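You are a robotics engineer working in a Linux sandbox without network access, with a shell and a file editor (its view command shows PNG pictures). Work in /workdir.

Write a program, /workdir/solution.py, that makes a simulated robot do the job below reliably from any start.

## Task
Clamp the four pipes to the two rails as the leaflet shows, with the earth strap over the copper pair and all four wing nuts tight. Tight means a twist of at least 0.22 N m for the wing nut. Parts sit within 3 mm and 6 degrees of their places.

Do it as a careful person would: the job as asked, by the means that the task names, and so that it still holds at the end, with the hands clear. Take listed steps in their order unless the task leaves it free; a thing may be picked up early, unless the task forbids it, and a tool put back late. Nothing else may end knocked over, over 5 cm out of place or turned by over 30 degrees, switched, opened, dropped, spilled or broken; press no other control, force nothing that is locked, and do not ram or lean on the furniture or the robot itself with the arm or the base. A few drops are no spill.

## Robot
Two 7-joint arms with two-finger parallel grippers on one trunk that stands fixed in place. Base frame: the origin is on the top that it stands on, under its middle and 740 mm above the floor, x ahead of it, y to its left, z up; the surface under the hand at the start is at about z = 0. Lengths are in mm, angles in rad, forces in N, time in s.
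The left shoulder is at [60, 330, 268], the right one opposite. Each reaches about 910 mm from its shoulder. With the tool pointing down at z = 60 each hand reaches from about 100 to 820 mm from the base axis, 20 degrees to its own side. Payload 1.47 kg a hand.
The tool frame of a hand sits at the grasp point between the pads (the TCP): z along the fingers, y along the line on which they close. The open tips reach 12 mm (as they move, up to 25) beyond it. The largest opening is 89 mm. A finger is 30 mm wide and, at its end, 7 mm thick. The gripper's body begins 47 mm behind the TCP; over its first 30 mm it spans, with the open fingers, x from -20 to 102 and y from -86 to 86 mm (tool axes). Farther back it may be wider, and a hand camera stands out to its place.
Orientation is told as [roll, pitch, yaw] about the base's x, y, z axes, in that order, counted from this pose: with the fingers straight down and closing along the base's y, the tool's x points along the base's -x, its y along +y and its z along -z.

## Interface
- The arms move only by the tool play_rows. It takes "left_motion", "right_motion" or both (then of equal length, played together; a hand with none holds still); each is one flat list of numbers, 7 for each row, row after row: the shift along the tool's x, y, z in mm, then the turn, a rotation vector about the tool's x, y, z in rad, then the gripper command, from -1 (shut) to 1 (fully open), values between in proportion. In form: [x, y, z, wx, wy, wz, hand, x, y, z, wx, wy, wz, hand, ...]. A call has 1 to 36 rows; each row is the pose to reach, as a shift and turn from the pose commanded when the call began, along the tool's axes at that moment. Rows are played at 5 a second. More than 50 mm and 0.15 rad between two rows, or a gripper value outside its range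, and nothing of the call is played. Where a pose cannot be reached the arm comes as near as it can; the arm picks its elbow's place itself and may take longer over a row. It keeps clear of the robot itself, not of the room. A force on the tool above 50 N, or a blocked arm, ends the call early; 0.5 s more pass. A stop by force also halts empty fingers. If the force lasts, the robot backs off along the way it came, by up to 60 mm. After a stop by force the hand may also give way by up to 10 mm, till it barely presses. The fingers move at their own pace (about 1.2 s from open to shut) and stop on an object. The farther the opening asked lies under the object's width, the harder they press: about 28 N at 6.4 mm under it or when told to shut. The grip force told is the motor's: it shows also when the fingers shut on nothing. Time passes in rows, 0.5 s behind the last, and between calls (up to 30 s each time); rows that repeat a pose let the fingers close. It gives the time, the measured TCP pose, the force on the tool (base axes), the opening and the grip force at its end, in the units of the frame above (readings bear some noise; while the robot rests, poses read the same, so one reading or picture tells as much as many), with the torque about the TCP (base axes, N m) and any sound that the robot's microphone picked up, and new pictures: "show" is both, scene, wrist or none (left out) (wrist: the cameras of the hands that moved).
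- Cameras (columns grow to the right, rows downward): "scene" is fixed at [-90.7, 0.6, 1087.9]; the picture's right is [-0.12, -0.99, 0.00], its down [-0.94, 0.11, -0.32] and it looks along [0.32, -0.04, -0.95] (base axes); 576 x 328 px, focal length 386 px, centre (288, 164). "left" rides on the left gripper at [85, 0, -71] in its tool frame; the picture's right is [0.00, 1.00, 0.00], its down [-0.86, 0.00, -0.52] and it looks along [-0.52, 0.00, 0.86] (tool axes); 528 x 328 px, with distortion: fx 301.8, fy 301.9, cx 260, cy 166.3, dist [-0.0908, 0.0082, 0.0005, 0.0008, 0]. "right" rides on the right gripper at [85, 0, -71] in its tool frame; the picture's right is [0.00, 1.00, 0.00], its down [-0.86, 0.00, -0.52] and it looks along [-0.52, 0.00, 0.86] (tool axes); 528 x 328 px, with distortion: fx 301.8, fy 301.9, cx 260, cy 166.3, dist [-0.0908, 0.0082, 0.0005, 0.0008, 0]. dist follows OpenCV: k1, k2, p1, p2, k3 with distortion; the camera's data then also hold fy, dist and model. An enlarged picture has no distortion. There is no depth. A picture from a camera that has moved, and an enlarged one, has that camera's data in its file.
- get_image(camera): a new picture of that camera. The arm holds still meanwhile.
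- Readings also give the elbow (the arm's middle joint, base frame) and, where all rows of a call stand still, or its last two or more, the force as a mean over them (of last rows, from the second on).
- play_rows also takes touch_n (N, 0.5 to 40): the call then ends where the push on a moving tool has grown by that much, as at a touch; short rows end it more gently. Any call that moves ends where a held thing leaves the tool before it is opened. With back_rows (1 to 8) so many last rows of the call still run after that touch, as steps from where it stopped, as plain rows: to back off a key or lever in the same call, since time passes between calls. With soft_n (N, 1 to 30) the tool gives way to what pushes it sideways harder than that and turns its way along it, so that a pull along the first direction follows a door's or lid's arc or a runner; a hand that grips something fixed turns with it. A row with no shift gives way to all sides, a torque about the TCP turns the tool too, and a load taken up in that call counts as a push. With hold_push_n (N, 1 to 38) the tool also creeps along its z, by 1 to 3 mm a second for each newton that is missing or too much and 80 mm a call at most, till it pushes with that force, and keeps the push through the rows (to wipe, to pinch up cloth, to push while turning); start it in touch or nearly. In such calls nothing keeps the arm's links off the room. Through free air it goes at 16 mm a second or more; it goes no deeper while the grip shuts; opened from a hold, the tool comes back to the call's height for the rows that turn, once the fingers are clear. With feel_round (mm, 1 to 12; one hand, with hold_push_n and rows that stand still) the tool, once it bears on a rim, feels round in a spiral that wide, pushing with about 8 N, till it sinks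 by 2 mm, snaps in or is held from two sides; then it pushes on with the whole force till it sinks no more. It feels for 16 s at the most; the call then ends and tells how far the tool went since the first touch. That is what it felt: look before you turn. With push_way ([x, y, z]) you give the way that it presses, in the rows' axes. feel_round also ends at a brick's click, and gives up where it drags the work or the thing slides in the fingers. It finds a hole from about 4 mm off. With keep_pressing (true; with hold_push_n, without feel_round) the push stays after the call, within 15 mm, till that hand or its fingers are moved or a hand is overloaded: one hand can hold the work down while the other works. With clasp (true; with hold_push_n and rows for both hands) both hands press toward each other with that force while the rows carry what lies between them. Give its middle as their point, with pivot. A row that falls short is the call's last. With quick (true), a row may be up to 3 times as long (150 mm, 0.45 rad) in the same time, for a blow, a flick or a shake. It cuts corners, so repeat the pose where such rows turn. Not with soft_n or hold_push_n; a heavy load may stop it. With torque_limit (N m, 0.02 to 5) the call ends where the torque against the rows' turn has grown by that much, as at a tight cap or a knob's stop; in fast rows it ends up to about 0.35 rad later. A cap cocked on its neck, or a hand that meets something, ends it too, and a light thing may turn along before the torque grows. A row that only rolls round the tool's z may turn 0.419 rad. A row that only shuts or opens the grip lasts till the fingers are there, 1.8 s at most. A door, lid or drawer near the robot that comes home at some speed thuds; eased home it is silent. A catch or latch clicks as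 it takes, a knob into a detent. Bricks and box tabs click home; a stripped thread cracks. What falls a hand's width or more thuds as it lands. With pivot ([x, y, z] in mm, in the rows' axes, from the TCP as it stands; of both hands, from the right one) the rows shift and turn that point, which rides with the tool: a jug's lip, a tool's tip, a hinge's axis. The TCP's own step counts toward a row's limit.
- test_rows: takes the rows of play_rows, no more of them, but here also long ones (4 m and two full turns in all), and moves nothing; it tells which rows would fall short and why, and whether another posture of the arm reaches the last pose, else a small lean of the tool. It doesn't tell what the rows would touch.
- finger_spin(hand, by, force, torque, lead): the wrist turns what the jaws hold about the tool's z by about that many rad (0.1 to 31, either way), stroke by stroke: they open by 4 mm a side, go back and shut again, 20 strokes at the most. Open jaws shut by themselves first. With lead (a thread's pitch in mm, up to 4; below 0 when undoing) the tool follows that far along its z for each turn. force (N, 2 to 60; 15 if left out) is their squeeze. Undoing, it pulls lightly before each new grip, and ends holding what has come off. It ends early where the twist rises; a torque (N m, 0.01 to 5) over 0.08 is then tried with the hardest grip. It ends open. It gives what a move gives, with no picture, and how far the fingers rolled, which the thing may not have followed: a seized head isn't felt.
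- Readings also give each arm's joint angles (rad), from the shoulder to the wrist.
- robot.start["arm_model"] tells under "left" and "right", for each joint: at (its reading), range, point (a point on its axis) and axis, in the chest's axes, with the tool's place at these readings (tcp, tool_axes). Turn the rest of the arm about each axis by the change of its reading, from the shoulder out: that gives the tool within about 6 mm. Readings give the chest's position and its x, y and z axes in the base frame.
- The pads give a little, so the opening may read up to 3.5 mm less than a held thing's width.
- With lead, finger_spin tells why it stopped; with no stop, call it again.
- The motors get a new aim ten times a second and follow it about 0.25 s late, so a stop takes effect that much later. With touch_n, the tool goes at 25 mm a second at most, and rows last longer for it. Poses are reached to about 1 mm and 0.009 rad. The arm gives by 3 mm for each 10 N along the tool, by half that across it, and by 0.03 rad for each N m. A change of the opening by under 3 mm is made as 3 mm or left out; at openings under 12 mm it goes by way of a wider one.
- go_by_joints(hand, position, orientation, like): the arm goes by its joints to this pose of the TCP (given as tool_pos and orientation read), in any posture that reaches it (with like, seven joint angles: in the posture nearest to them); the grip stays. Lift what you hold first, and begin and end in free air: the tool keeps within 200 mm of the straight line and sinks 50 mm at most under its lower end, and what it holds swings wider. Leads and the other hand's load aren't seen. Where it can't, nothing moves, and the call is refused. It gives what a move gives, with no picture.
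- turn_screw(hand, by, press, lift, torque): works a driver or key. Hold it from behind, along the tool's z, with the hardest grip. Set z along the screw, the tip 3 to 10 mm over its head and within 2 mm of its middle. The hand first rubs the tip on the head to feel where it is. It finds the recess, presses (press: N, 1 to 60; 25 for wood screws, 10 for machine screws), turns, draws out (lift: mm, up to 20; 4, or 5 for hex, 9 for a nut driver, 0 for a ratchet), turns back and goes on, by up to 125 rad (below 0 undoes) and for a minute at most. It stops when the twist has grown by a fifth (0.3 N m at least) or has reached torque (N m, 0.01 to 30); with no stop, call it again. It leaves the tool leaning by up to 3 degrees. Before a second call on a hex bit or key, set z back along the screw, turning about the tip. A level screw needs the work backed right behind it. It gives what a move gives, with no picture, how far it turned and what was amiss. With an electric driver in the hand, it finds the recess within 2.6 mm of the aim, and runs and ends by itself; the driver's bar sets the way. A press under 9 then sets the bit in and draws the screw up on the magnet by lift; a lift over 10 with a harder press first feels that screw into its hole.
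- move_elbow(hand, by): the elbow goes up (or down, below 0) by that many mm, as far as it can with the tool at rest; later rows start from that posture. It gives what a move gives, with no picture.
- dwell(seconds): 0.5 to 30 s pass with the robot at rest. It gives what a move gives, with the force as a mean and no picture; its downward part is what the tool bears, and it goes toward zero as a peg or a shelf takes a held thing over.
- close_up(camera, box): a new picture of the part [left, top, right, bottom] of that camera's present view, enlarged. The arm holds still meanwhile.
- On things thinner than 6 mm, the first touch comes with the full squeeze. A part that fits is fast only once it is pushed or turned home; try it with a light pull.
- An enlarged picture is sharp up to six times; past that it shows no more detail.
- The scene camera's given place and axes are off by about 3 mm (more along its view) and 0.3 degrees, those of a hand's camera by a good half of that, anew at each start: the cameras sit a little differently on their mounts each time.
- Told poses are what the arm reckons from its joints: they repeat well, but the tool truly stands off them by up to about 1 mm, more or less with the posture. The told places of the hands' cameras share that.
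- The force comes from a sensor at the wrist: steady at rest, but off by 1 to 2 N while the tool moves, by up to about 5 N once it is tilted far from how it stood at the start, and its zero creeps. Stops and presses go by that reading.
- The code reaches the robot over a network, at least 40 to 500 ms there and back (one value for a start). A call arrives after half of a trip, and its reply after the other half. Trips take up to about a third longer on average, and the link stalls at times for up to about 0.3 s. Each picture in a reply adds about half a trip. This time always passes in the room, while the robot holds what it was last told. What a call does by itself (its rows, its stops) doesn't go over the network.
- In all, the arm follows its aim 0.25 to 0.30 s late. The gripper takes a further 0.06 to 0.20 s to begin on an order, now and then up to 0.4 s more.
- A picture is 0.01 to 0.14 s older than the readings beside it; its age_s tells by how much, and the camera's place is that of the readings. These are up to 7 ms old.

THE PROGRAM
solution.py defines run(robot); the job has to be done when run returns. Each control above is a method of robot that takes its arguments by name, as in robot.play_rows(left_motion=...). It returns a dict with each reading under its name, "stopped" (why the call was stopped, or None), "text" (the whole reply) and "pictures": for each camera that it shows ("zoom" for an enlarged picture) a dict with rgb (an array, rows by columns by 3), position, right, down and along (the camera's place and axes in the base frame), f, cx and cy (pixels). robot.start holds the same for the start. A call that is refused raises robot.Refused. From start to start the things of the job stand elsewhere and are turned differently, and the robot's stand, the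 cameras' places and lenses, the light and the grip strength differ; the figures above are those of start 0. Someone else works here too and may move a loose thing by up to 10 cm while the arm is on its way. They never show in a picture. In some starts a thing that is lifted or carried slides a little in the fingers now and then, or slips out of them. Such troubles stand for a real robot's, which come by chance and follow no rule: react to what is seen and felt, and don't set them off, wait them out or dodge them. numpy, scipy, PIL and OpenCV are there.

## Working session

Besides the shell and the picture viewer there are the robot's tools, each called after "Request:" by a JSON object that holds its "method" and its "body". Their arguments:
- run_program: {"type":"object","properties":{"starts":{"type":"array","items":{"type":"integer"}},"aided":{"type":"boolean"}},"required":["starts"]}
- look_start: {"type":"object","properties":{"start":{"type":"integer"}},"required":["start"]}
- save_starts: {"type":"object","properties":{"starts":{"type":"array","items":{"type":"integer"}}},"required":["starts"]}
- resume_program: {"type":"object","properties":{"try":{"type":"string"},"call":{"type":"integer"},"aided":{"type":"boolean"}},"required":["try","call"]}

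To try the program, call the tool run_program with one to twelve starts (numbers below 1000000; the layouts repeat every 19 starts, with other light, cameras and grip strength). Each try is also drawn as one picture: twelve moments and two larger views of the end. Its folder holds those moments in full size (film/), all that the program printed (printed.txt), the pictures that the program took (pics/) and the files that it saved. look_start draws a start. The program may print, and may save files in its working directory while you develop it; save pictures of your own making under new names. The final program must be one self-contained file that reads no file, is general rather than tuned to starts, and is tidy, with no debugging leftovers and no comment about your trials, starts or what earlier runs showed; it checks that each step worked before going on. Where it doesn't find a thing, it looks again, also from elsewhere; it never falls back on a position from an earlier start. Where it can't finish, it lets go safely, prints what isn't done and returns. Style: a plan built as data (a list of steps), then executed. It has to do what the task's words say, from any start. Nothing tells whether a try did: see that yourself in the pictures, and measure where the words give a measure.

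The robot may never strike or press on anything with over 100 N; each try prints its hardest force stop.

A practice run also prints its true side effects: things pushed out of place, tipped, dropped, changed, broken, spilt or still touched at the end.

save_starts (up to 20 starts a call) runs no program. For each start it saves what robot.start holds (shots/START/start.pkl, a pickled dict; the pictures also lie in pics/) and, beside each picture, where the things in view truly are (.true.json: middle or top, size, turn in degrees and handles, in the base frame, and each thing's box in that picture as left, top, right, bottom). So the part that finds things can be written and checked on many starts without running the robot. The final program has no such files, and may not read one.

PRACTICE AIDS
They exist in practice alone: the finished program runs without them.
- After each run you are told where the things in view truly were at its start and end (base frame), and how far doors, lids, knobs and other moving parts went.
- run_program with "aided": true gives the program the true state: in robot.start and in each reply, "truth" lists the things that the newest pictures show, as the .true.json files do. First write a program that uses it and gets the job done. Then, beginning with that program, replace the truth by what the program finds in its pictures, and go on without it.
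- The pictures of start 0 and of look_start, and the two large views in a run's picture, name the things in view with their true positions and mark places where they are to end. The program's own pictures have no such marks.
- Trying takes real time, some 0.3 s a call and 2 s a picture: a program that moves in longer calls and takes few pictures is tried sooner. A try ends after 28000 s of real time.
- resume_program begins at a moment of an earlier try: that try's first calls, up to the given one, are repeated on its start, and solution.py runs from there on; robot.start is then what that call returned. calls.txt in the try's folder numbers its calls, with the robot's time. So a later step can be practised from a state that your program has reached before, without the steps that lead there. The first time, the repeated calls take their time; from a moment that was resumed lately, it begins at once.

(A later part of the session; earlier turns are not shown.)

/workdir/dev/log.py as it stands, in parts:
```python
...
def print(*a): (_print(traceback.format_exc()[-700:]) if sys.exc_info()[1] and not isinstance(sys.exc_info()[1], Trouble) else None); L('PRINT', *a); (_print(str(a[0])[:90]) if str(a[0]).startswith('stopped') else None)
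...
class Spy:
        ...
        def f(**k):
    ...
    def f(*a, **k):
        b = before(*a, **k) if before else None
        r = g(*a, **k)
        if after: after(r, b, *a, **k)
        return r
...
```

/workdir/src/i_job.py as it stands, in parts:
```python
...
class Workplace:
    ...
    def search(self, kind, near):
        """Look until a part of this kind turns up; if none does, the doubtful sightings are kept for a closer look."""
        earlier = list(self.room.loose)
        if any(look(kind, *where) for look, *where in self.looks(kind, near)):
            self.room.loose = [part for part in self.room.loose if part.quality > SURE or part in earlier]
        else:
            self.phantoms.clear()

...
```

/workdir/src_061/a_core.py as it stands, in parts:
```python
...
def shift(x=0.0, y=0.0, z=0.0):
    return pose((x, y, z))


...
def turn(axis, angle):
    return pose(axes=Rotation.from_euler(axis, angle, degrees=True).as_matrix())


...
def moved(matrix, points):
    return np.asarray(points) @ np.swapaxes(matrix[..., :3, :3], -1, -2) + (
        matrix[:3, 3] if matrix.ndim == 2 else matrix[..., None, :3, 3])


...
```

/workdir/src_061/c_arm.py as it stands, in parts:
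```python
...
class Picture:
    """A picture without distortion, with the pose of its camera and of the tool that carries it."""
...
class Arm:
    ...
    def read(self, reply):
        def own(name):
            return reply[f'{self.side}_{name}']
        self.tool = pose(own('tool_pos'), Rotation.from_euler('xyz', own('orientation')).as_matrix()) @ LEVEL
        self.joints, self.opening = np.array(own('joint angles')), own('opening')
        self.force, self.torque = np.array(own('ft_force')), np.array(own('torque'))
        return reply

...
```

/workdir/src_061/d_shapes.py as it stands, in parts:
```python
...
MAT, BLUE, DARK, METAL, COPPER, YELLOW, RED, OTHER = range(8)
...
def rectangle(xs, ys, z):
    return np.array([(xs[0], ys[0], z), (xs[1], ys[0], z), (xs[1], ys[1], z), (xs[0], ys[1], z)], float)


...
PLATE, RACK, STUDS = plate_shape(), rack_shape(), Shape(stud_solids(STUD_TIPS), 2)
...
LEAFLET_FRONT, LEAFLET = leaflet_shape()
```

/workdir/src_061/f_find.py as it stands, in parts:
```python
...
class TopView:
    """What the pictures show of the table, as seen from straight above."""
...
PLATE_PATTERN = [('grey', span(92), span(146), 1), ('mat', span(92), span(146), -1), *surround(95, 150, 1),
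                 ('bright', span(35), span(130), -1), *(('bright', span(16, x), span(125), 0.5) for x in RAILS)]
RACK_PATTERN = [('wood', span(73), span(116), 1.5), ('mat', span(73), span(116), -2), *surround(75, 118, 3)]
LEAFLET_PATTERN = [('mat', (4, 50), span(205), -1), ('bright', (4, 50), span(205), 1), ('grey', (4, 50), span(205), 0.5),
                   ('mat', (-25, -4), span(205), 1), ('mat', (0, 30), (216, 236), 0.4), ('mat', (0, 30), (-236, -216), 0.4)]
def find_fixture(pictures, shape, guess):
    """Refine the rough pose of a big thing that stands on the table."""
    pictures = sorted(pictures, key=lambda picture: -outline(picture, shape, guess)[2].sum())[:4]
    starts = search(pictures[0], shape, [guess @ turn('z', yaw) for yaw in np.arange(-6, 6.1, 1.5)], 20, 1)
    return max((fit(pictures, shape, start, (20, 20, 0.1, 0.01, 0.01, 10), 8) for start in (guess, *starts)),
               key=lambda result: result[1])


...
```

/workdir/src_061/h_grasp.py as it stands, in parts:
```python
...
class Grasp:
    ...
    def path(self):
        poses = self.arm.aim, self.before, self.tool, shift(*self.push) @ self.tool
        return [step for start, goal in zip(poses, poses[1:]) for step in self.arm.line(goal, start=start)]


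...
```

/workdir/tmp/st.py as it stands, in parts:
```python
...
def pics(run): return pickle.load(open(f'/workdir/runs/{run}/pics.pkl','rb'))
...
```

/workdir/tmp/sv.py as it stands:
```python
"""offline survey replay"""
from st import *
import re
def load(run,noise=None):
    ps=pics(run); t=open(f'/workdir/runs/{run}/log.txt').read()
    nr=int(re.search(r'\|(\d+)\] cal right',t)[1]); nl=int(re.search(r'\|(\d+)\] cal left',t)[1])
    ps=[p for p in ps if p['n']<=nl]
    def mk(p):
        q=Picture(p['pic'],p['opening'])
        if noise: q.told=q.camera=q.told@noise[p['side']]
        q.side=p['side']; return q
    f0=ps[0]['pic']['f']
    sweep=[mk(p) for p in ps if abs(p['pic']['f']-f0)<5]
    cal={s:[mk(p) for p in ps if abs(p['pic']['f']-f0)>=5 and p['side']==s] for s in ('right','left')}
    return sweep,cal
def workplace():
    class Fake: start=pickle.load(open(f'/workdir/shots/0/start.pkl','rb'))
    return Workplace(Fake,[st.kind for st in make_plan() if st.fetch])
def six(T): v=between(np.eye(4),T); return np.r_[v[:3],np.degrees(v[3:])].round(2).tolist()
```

View /workdir/tmp/a.png

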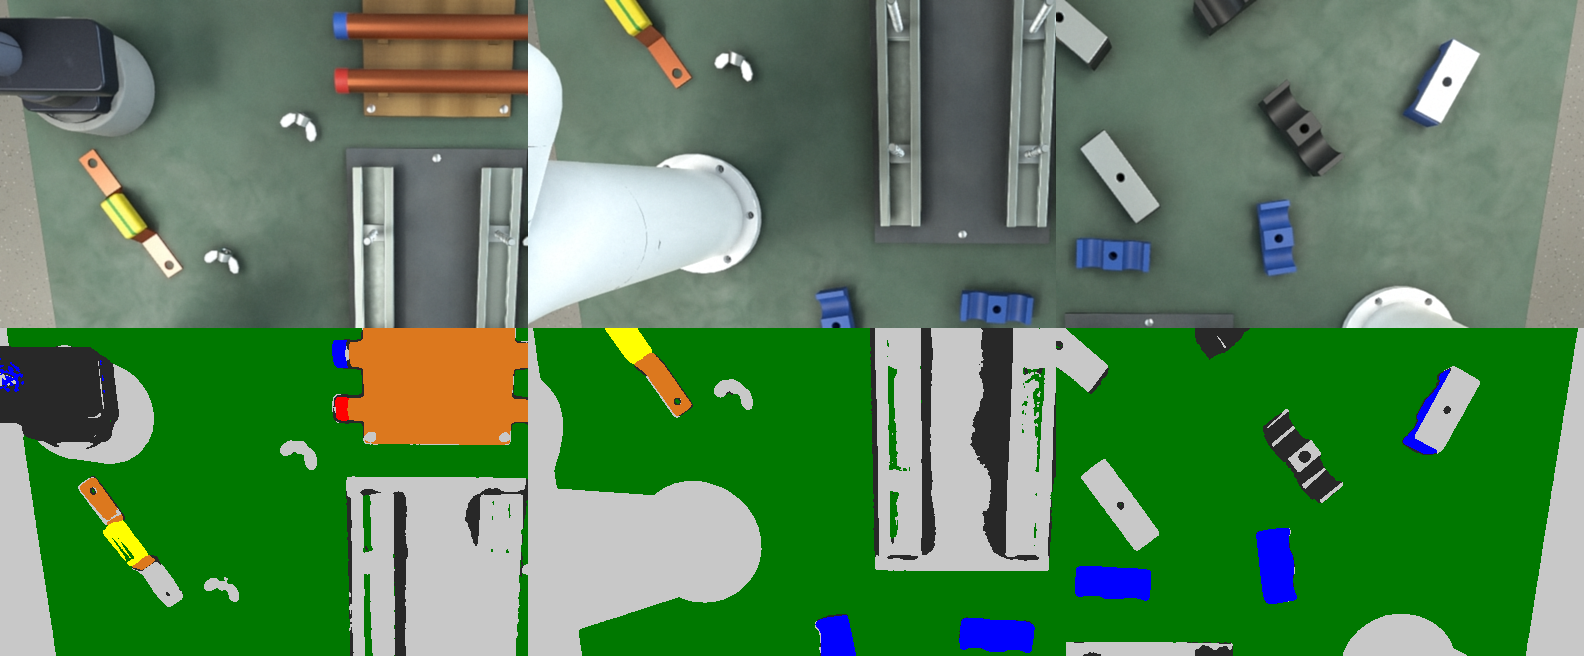

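```bash
cd /workdir/tmp && df -h /workdir | tail -1; cat > ds5.py <<'E'
from sv import *
import os
os.makedirs('svs',exist_ok=True)
seen={}
for d in sorted(glob.glob('/workdir/runs/0[3-9]*_start*')):
    run=d.split('/')[-1]; s=int(run.split('start')[1])
    if not os.path.exists(d+'/pics.pkl') or os.path.exists(f'svs/{s}.pkl'): continue
    try:
        t=open(d+'/log.txt').read(); nl=int(re.search(r'\|(\d+)\] cal left',t)[1])
    except Exception: continue
    ps=[p for p in pics(run) if p['n']<=nl]
    if len(ps)<22: continue
    pickle.dump([dict(pic=p['pic'],opening=p['opening'],side=p['side']) for p in ps],open(f'svs/{s}.pkl','wb'))
    print(s,len(ps),re.findall(r'cal \w+ (.*)',t))
E
python3 ds5.py 2>&1 | cut -c1-200
```

```text
/dev/vda        252G   13G   69G  16% /
13 28 ['[ 0.7 -0.   0.6  0.1  0.1  0. ] [339.8 189.6  -0.4] b-0 l180', '[ 1.4 -0.9 -2.7  0.1  0.1 -0. ] [340.  189.8  -0.6] b-0 l180']
14 28 ['[-0.8  0.7 -2.8 -0.1 -0.1 -0. ] [ 339.7 -209.9   -1. ] b-0 l180', '[ 0.7 -0.8 -0.1  0.1  0.1  0.1] [ 339.9 -209.1   -0.5] b-0 l180']
15 24 ['[-0.9  0.9 -1.3 -0.1 -0.1 -0. ] [ 340.7 -411.2   -0.2] b-0 l180', '[0. 0. 0. 0. 0. 0.] None']
16 28 ['[ 1.1  0.8 -0.8 -0.   0.1  0. ] [ 340.1 -310.5   -0.2] b0 l180', '[-0.3 -0.6  0.2  0.  -0.  -0. ] [ 340.8 -310.1    0. ] b-0 l180']
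17 24 ['[-0.4  0.5 -0.3 -0.  -0.1 -0. ] [ 338.9 -411.7    0. ] b-0 l180', '[0. 0. 0. 0. 0. 0.] None']
18 28 ['[ 0.6 -0.2 -1.5  0.   0.   0. ] [ 340.7 -210.1   -0.6] b-0 l180', '[ 0.1 -0.7  2.3  0.   0.   0. ] [ 340.2 -209.6   -0.1] b-0 l180']
24 28 ['[-0.8  1.1 -4.7  0.   0.   0. ] [339.8  90.8  -0.6] b-0 l180', '[-0.6 -0.7  0.1  0.  -0.1 -0. ] [340.4  90.5  -0.5] b0 l180']
32 28 ['[ 0.3 -0.6 -1.4  0.1  0.1 -0. ] [340.7 190.8   0.2] b0 l180', '[ 1.1  0.3  2.1 -0.1  0.1  0. ] [340.8 190.3   0.4] b-0 l180']
33 28 ['[ 0.4 -0.7  0.4  0.1  0.1  0. ] [ 339.9 -209.6    0.2] b0 l180', '[ 0.3  1.3 -2.6 -0.1  0.  -0. ] [ 340.3 -209.    -0. ] b0 l180']
34 24 ['[-0.6  0.1 -1.7  0.1 -0.2 -0. ] [ 340.9 -409.1   -0.3] b0 l180', '[0. 0. 0. 0. 0. 0.] None']
36 24 ['[ 0.9  0.4 -3.3 -0.1  0.  -0. ] [ 339.6 -410.4   -0.7] b0 l180', '[0. 0. 0. 0. 0. 0.] None']
39 28 ['[0. 0. 0. 0. 0. 0.] None', '[-1.2  0.3  0.5  0.  -0.2 -0. ] [339.8 189.5   0.3] b-0 l180']
0 28 ['[-0.2  0.1 -0.2 -0.   0.  -0. ] [341.1  -8.1  -0.1] b0 l180', '[-0.2  0.  -0.1 -0.1 -0.   0. ] [340.1  -8.9  -0.1] b0 l180']
1 28 ['[ 0.9 -0.8 -2.5  0.1  0.  -0. ] [339.4 189.2  -0.2] b-0 l180', '[-0.9  0.4  0.4 -0.1 -0.1 -0. ] [340.4 190.   -0. ] b0 l180']
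10 28 ['[-0.1  0.2 -3.3  0.  -0.  -0. ] [340.4 -59.6  -0.6] b0 l180', '[-0.3 -0.3  3.7 -0.  -0.  -0. ] [340.6 -59.9  -0.2] b-0 l180']
11 28 ['[-0.3 -0.8  0.1  0.  -0.  -0. ] [339.8 189.7  -0.2] b-0 l180', '[-1.6 -0.4 -0.9  0.  -0.1 -0. ] [339.9 191.1  -0.2] b0 l180']
2 28 ['[ 0.3 -0.7 -1.3  0.1  0.   0. ] [340.1 189.9   0.1] b0 l180', '[ 0.3  0.2  0.1 -0.  -0.  -0. ] [340.8 190.7   0.1] b0 l180']
3 28 ['[ 0.9 -0.5 -1.5  0.   0.1 -0. ] [339.8  -9.2  -0.5] b-0 l180', '[-0.1 -1.1 -1.1  0.1  0.   0. ] [340.1 -10.1  -0.5] b0 l180']
4 28 ['[-0.7 -0.4 -1.4  0.1 -0.   0. ] [340.  190.1  -0.4] b0 l180', '[ 0.9 -0.2 -2.1  0.   0.1  0. ] [340.5 190.4  -0.5] b0 l180']
5 28 ['[-1.2  1.1 -1.1 -0.  -0.1  0. ] [340.8  90.6   0. ] b-0 l180', '[-0.4 -0.2  0.5  0.  -0.1 -0.1] [340.2  88.8   0.2] b0 l180']
6 28 ['[ 0.3 -0.3 -2.5  0.   0.1  0. ] [ 290.7 -260.1   -0.8] b-0 l180', '[ 1.2 -0.8 -0.5  0.   0.  -0. ] [ 290.5 -260.8   -0.6] b0 l180']
7 28 ['[ 0.4 -1.3 -1.   0.1  0.1  0. ] [341.3  89.5  -0.5] b-0 l180', '[-0.7  0.6 -1.7 -0.1 -0.  -0. ] [340.   90.   -0.6] b-0 l180']
8 28 ['[-0.5  0.9 -1.8 -0.1 -0.1 -0. ] [ 339.8 -109.7   -0.6] b-0 l180', '[-2.1  0.1  2.1 -0.  -0.1 -0. ] [ 340.1 -109.1   -0.2] b-0 l180']
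9 28 ['[ 1.4 -1.1  0.1  0.1  0.2  0. ] [341.3 190.   -0.7] b0 l180', '[ 0.3 -0.7 -2.1  0.1 -0.  -0. ] [339.6 190.6  -0.7] b-0 l180']
12 28 ['[ 0.  -0.9 -1.   0.1 -0.  -0. ] [ 341.3 -109.    -0.1] b0 l180', '[-0.1  0.4  0.9 -0.1  0.   0. ] [ 341.3 -109.8   -0. ] b-0 l180']
41 28 ['[-0.9 -0.3 -0.3  0.1 -0.1 -0. ] [339.6 -10.1  -0. ] b0 l180', '[-0.2 -0.9 -0.1  0.  -0.  -0. ] [340.4 -11.4   0.1] b-0 l180']
43 28 ['[0. 0. 0. 0. 0. 0.] None', '[-1.5 -0.9  0.4  0.1 -0.3 -0.1] [340.1  88.2   0.5] b0 l180']
45 28 ['[ 0.9  0.3  0.8 -0.   0.1  0. ] [339.6  90.7   0.2] b0 l180', '[-0.6 -0.5 -0.2  0.   0.   0. ] [340.9  90.2   0.1] b0 l180']
46 28 ['[ 0.6  0.1 -1.8  0.   0.1  0. ] [ 340.1 -109.5   -0.7] b-0 l180', '[ 0.1 -0.2  0.4 -0.1 -0.  -0. ] [ 340.6 -109.8   -0.5] b0 l180']
47 28 ['[-0.5  0.2  0.9  0.1 -0.   0. ] [340.5 190.5  -0.3] b0 l180', '[ 0.6  0.1 -1.5  0.   0.  -0. ] [339.5 190.3  -0.4] b-0 l180']
19 28 ['[ 1.1  0.5 -1.4 -0.1  0.  -0. ] [340.3 -10.2  -0.4] b0 l180', '[ 0.2  0.6  0.4 -0.   0.1  0. ] [339.4 -10.4  -0.2] b-0 l180']
23 28 ['[-1.6 -0.8  0.4  0.2 -0.   0. ] [340.4 189.9   0.1] b0 l180', '[-0.  -1.  -0.2  0.1 -0.  -0. ] [340.6 189.    0.1] b0 l180']
114 28 ['[-1.5 -0.5 -2.9  0.1 -0.1 -0. ] [340.4  -9.3  -0.6] b-0 l180', '[-0.4 -0.1  0.3  0.  -0.1 -0. ] [340.3  -9.8  -0.4] b-0 l180']
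115 28 ['[-0.3  1.7 -0.6 -0.1 -0.  -0. ] [340. 189.  -0.] b-0 l180', '[ 0.3  0.7  0.6 -0.1  0.   0. ] [339.6 189.7   0. ] b-0 l180']
116 28 ['[-0.1  0.1  1.4  0.  -0.  -0. ] [340.2 189.7  -0.1] b0 l180', '[-0.2  1.4 -1.1 -0.1 -0.1 -0. ] [340.7 189.9  -0.1] b0 l180']
117 28 ['[ 0.9  1.7  0.5 -0.1  0.1  0. ] [340.   -9.8  -0. ] b-0 l180', '[ 0.2 -0.1  0.4 -0.   0.1  0. ] [339.7 -10.7   0. ] b-0 l180']
118 28 ['[-0.6  0.5 -2.   0.  -0.  -0. ] [340.1 191.1   0.3] b0 l180', '[ 0.1  0.3  4.3 -0.  -0.  -0. ] [340.2 190.4   0.7] b0 l180']
119 28 ['[ 1.   0.6 -3.4 -0.   0.1  0. ] [340.4  90.5  -0. ] b0 l180', '[-1.1  0.3  2.2 -0.1 -0.1  0. ] [340.   90.    0.3] b-0 l180']
120 28 ['[-0.  -1.1  2.2  0.1  0.   0. ] [ 290.8 -260.3    0.5] b0 l180', '[-0.5  0.8 -1.4 -0.1 -0.1 -0. ] [ 290.  -259.8    0.6] b-0 l180']
121 28 ['[ 0.7  1.  -2.4 -0.   0.1  0. ] [339.5  89.4  -0.5] b-0 l180', '[-0.5 -0.7 -0.1  0.  -0.1  0. ] [339.6  90.5  -0.4] b-0 l180']
122 28 ['[ 0.9  0.2 -1.2 -0.   0.1  0. ] [ 340.6 -109.6   -0.3] b-0 l180', '[ 0.5  0.8  2.3 -0.1  0.1  0. ] [ 340.6 -110.2    0. ] b-0 l180']
123 28 ['[ 0.3 -1.   0.3  0.1  0.  -0. ] [339.4 190.2   0.4] b-0 l180', '[-0.9 -1.1  0.5  0.1 -0.   0. ] [339.5 190.4   0.6] b-0 l180']
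124 28 ['[-0.8  0.9 -0.6 -0.1 -0.1 -0. ] [340.8 -61.   -0.2] b-0 l180', '[ 0.5  0.1 -0.2 -0.   0.   0. ] [339.9 -60.5  -0.2] b0 l180']
125 28 ['[-1.5  1.1 -1.3 -0.1 -0.1 -0. ] [340.4 189.6  -0.3] b-0 l180', '[ 0.9 -0.5 -1.2  0.  -0.  -0. ] [340.4 189.6  -0.2] b0 l180']
126 28 ['[ 0.4  0.6 -1.3 -0.1  0.1  0. ] [ 339.6 -109.9   -0.4] b0 l180', '[-1.3 -0.3  1.7 -0.  -0.1 -0. ] [ 340.3 -110.    -0. ] b0 l180']
127 28 ['[-0.2  0.1 -1.3  0.1  0.   0. ] [340.4 189.7  -0.4] b0 l180', '[ 0.7  0.4 -1.8 -0.   0.1  0. ] [339.5 190.9  -0.6] b0 l180']
128 28 ['[0. 0. 0. 0. 0. 0.] None', '[-0.4  0.2  0.5 -0.  -0.   0. ] [ 341.1 -215.8    0.2] b-0 l180']
129 24 ['[-0.3  0.1  0.9  0.1 -0.1 -0. ] [ 339.2 -409.6    0.2] b-0 l180', '[0. 0. 0. 0. 0. 0.] None']
130 28 ['[ 0.2 -1.1 -0.8  0.1  0.  -0. ] [ 340.6 -310.    -0.1] b-0 l180', '[-1.   0.9 -0.1 -0.1 -0.1 -0. ] [ 340.4 -310.    -0. ] b-0 l180']
131 24 ['[-1.5  0.2 -1.2  0.  -0.1 -0. ] [ 340.3 -408.8   -0.2] b0 l180', '[0. 0. 0. 0. 0. 0.] None']
132 28 ['[-0.6  0.2 -0.3 -0.  -0.   0. ] [ 340.6 -209.2   -0.1] b-0 l180', '[ 2.  -0.7 -2.3  0.   0.2  0. ] [ 340.8 -210.4   -0.1] b0 l180']
```

```bash
cd /workdir/tmp && cat >> sv.py <<'E'
import os
STARTS=sorted(int(f[:-4]) for f in os.listdir('/workdir/tmp/svs'))
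def loads(s,noise=None):
    ps=pickle.load(open(f'/workdir/tmp/svs/{s}.pkl','rb'))
    def mk(p):
        q=Picture(p['pic'],p['opening'])
        if noise: q.told=q.camera=q.told@noise[p['side']]
        q.side=p['side']; return q
    f0=ps[0]['pic']['f']
    return [mk(p) for p in ps if abs(p['pic']['f']-f0)<5],{s:[mk(p) for p in ps if abs(p['pic']['f']-f0)>=5 and p['side']==s] for s in ('right','left')}
PLATE_AT={0:(340,-10),1:(340,190),2:(340,190),3:(340,-10),4:(340,190),5:(340,90),6:(290,-260),7:(340,90),8:(340,-110),9:(340,190),10:(340,-60),11:(340,190),12:(340,-110),13:(340,190),14:(340,-210),15:(340,-410),16:(340,-310),17:(340,-410),18:(340,-210)}
E
cat > t43.py <<'E'
from sv import *
from multiprocessing import Pool
def peaks(table,pattern,yaws,n=3):
    total = table.shares.sum(2) + 1e-6
    layers = {'mat': table.bare, 'wood': table.shares[..., COPPER] / total, 'bright': table.brightness / total,'grey': (table.shares[..., DARK] + table.shares[..., METAL]) / total}
    scores=[]
    for yaw in yaws:
        kernels = {name: np.zeros((121, 121), np.float32) for name, *_ in pattern}
        for name, xs, ys, weight in pattern:
            corners = moved(turn('z', yaw), rectangle(xs, ys, 0))[:, 1::-1] / table.CELL + 60
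            patch = cv2.fillPoly(np.zeros((121, 121), np.float32), [np.round(corners).astype(np.int32)], 1)
            kernels[name] += patch * weight / patch.sum()
        scores.append(sum(cv2.filter2D(layers[name].astype(np.float32), -1, kernel, borderType=cv2.BORDER_CONSTANT) for name, kernel in kernels.items()))
    scores=np.array(scores); out=[]
    for _ in range(n):
        k,i,j=np.unravel_index(scores.argmax(),scores.shape)
        out.append((scores[k,i,j],shift(*(np.array((i,j))*table.CELL+table.CORNER))@turn('z',yaws[k])))
        scores[:,max(0,i-25):i+25,max(0,j-25):j+25]=-9
    return out
def one(s):
    sweep,cal=loads(s); table=TopView(sweep); px,py=PLATE_AT[s%19]; t=f'{s:3d}'
    for name,shape,pattern,yaws in (('P',PLATE, PLATE_PATTERN, range(-90, 90, 5)), ('R',RACK, RACK_PATTERN, range(-90, 90, 5)),('L',LEAFLET_FRONT, LEAFLET_PATTERN, range(-45, 45, 3))):
        t+=' '+name
        for sc,T in peaks(table,pattern,yaws,2):
            F,b=find_fixture(sweep,shape,T); t+=f' [{sc:.2f} {b:.2f} {F[0,3]-px:.0f},{F[1,3]-py:.0f}]'
    return t
with Pool(2) as p:
    for t in p.imap(one,STARTS): print(t)
E
OMP_NUM_THREADS=1 OPENBLAS_NUM_THREADS=1 timeout 560 python3 t43.py
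```

```text
  0 P [2.23 0.79 0,-1] [1.75 0.27 298,-45] R [3.19 0.72 -1,300] [2.45 0.66 188,1008] L [2.93 0.88 197,-1] [2.14 0.41 180,96]
  1 P [2.44 0.96 -2,-1] [1.76 0.28 298,-33] R [3.21 0.64 2,301] [2.19 0.29 175,-729] L [2.95 0.75 198,15] [2.19 0.28 181,114]
  2 P [2.35 0.97 1,1] [1.72 0.29 278,-4] R [3.40 0.74 0,301] [2.19 0.23 157,-748] L [2.82 0.82 174,37] [2.26 0.46 -88,-46]
  3 P [2.33 0.90 -1,1] [1.77 0.28 287,-56] R [3.26 0.74 0,302] [2.50 0.67 189,1008] L [2.79 0.75 201,-11] [2.12 0.53 -96,66]
  4 P [2.33 0.96 2,1] [1.79 0.26 304,-69] R [3.36 0.56 -1,301] [2.18 0.21 156,-728] L [2.90 0.85 210,-9] [2.10 0.44 -97,-57]
  5 P [2.33 0.74 -1,-1] [1.75 0.29 290,-10] R [3.48 0.42 0,298] [2.16 0.23 172,-748] L [2.94 0.85 186,43] [2.17 0.60 180,153]
  6 P [2.36 0.95 0,-1] [1.64 0.27 257,-51] R [3.37 0.62 1,299] [2.87 0.31 187,971] L [2.89 0.83 166,5] [2.15 0.44 164,117]
  7 P [2.40 0.93 -1,-2] [1.73 0.30 275,-140] R [3.27 0.63 -0,300] [2.15 0.21 158,-727] L [2.97 0.88 189,-97] [2.17 0.59 179,-0]
  8 P [2.36 0.91 1,2] [1.76 0.29 288,-50] R [3.41 0.64 -4,300] [3.26 0.44 191,1003] L [2.96 0.91 205,14] [2.12 0.49 205,96]
  9 P [2.38 0.88 -1,2] [1.70 0.35 279,-138] R [3.35 0.60 -1,301] [2.19 0.21 159,-729] L [2.95 0.84 178,-84] [2.21 0.20 276,-12]
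 10 P [2.30 0.92 0,-1] [1.81 0.27 308,-48] R [3.45 0.68 0,300] [3.14 0.44 192,1010] L [2.90 0.74 214,10] [2.13 0.51 206,119]
 11 P [2.32 0.94 -3,2] [1.78 0.34 293,-25] R [3.38 0.65 2,302] [2.19 0.24 155,-749] L [2.68 0.82 204,46] [2.11 0.45 -98,-73]
 12 P [2.42 0.97 2,-1] [1.71 0.32 275,20] R [3.46 0.65 2,299] [3.24 0.47 191,1010] L [2.63 0.93 177,93] [2.13 0.38 -93,39]
 13 P [2.29 0.94 2,2] [1.72 0.26 286,-21] R [3.38 0.31 -2,299] [2.19 0.20 157,-728] L [2.95 0.72 183,55] [2.17 0.60 179,139]
 14 P [2.30 0.92 1,1] [1.77 0.25 284,-152] R [3.45 0.72 1,301] [3.17 0.44 186,970] L [2.83 0.77 196,-94] [2.06 0.50 186,18]
 15 P [2.37 0.63 -1,-1] [1.80 0.29 301,-35] R [3.41 0.71 3,300] [3.22 0.45 180,996] L [2.93 0.67 218,21] [2.11 0.62 217,139]
 16 P [2.35 0.81 -2,-0] [1.81 0.33 287,-50] R [3.43 0.63 -1,300] [3.09 0.43 190,972] L [2.89 0.81 208,11] [2.12 0.49 210,-99]
 17 P [2.38 0.94 -1,-2] [1.79 0.29 286,-36] R [3.45 0.72 0,299] [3.18 0.45 187,970] L [2.75 0.76 202,11] [2.02 0.34 -98,64]
 18 P [2.46 0.95 -0,-1] [1.69 0.35 235,-55] R [3.39 0.73 0,300] [3.21 0.44 189,971] L [2.95 0.80 140,4] [2.21 0.65 139,114]
 19 P [2.30 0.90 -0,0] [1.75 0.29 283,-43] R [3.24 0.74 1,300] [2.51 0.66 190,1009] L [2.98 0.83 197,-2] [2.15 0.57 221,-99]
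 23 P [2.24 0.95 0,1] [1.78 0.30 295,-54] R [3.41 0.49 1,297] [2.18 0.25 174,-748] L [2.95 0.78 210,-11] [2.17 0.32 205,82]
 24 P [2.43 0.86 -1,1] [1.75 0.33 290,-1] R [3.40 0.47 0,301] [2.15 0.17 280,-728] L [2.83 0.70 185,45] [2.10 0.50 -90,51]
 32 P [2.27 0.96 3,-1] [1.75 0.23 291,-14] R [3.38 0.65 -2,302] [2.19 0.30 177,-749] L [2.97 0.84 188,58] [2.15 0.61 183,144]
 33 P [2.47 0.97 -1,-1] [1.77 0.29 309,-163] R [3.41 0.59 -1,301] [3.14 0.44 188,973] L [2.93 0.86 197,-92] [2.15 0.53 193,15]
 34 P [2.32 0.65 -1,2] [1.82 0.30 300,-29] R [3.30 0.71 3,300] [3.20 0.45 189,989] L [2.92 0.70 209,32] [2.12 0.62 212,119]
 36 P [2.40 0.91 -1,-0] [1.78 0.30 284,-31] R [3.42 0.54 -2,301] [3.17 0.44 191,971] L [2.85 0.81 208,14] [2.10 0.55 205,112]
 39 P [2.36 0.97 -3,-1] [1.73 0.33 297,-29] R [3.36 0.67 2,300] [2.19 0.19 311,-727] L [2.68 0.78 197,14] [2.11 0.57 -99,62]
 41 P [2.37 0.96 1,-1] [1.76 0.29 300,-62] R [3.32 0.73 2,300] [2.51 0.60 192,1006] L [2.71 0.94 204,-15] [2.12 0.43 -88,-63]
 43 P [2.36 0.76 -4,-1] [1.75 0.27 287,-8] R [3.42 0.36 -3,300] [2.15 0.18 288,-728] L [2.93 0.85 190,36] [2.20 0.20 180,137]
 45 P [2.33 0.79 1,2] [1.73 0.29 274,-137] R [3.43 0.64 1,301] [2.15 0.19 269,-727] L [2.98 0.76 190,-92] [2.16 0.50 180,12]
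 46 P [2.39 0.97 -1,-0] [1.78 0.32 286,-57] R [3.33 0.65 0,300] [3.30 0.48 190,1009] L [2.93 0.90 205,14] [2.13 0.38 206,107]
 47 P [2.37 0.92 0,0] [1.72 0.34 282,-134] R [3.29 0.68 -1,300] [2.20 0.24 176,-728] L [2.71 1.00 180,-85] [2.11 0.55 -95,75]
114 P [2.22 0.72 1,-0] [1.75 0.27 297,-47] R [3.31 0.73 -1,301] [2.50 0.65 192,1007] L [2.93 0.91 197,-2] [2.13 0.61 218,-107]
115 P [2.32 0.97 0,-2] [1.75 0.24 296,-30] R [3.23 0.71 -1,300] [2.19 0.18 296,-738] L [2.93 0.84 201,14] [2.13 0.21 184,113]
116 P [2.36 0.93 0,-2] [1.72 0.26 282,9] R [3.32 0.49 1,302] [2.19 0.17 156,-749] L [2.80 0.74 172,33] [2.30 0.44 -89,-54]
117 P [2.33 0.64 -1,1] [1.76 0.31 287,-51] R [3.34 0.73 1,300] [2.48 0.66 188,1007] L [2.94 0.67 202,-14] [2.16 0.53 189,96]
118 P [2.37 0.86 -0,-1] [1.79 0.25 302,-56] R [3.35 0.63 -0,301] [2.17 0.21 175,-726] L [2.94 0.81 212,-8] [2.17 0.30 212,102]
119 P [2.35 0.90 -1,-2] [1.75 0.22 281,-16] R [3.27 0.48 -0,301] [2.15 0.18 158,-745] L [2.83 0.95 186,42] [2.08 0.41 -80,63]
120 P [2.36 0.92 -0,-3] [1.65 0.27 258,-48] R [3.27 0.62 -2,298] [2.83 0.25 187,973] L [2.92 0.77 169,6] [2.25 0.78 444,520]
121 P [2.41 0.96 -1,1] [1.73 0.34 286,-145] R [3.47 0.51 -0,301] [2.10 0.18 311,-728] L [2.69 0.91 187,-94] [2.16 0.54 -97,-54]
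122 P [2.32 0.83 -1,0] [1.79 0.30 287,-49] R [3.45 0.65 2,298] [3.31 0.44 189,1005] L [2.86 0.89 205,12] [2.12 0.39 209,102]
123 P [2.36 0.98 -2,2] [1.72 0.34 281,-138] R [3.38 0.48 -0,299] [2.19 0.26 173,-749] L [2.96 0.84 179,-84] [2.21 0.39 180,-7]
124 P [2.32 0.88 2,-1] [1.82 0.29 312,-47] R [3.42 0.68 0,299] [3.13 0.45 189,1006] L [2.95 0.92 216,9] [2.14 0.16 318,127]
125 P [2.29 0.96 1,0] [1.80 0.33 298,-22] R [3.35 0.73 0,300] [2.20 0.11 155,-732] L [2.89 0.90 209,44] [2.12 0.53 219,124]
126 P [2.44 0.89 -1,2] [1.70 0.28 269,23] R [3.42 0.64 -2,299] [3.33 0.49 193,1009] L [2.87 0.92 172,96] [2.16 0.53 182,207]
127 P [2.28 0.94 1,0] [1.74 0.26 291,2] R [3.28 0.55 -3,300] [2.18 0.22 288,-728] L [2.97 0.94 183,57] [2.16 0.62 179,144]
128 P [2.39 0.95 3,-5] [1.75 0.23 295,-148] R [3.23 0.44 190,971] [3.21 0.42 -0,301] L [2.94 0.86 199,-91] [2.10 0.49 198,7]
129 P [2.35 0.93 -1,0] [1.80 0.28 302,-30] R [3.27 0.72 0,300] [3.14 0.43 176,997] L [2.83 0.97 209,30] [2.03 0.61 217,-81]
130 P [2.25 0.88 1,-2] [1.69 0.22 296,-49] R [3.47 0.63 -0,298] [3.04 0.40 191,975] L [2.75 0.86 205,9] [1.97 0.84 381,28]
131 P [2.42 0.69 -2,1] [1.78 0.32 282,-30] R [3.34 0.71 2,301] [3.22 0.47 191,989] L [2.95 0.84 207,15] [2.14 0.46 208,120]
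132 P [2.40 0.97 1,1] [1.68 0.35 237,-53] R [3.43 0.56 3,302] [3.19 0.37 185,971] L [2.90 0.81 142,6] [2.12 0.26 151,-168]
```

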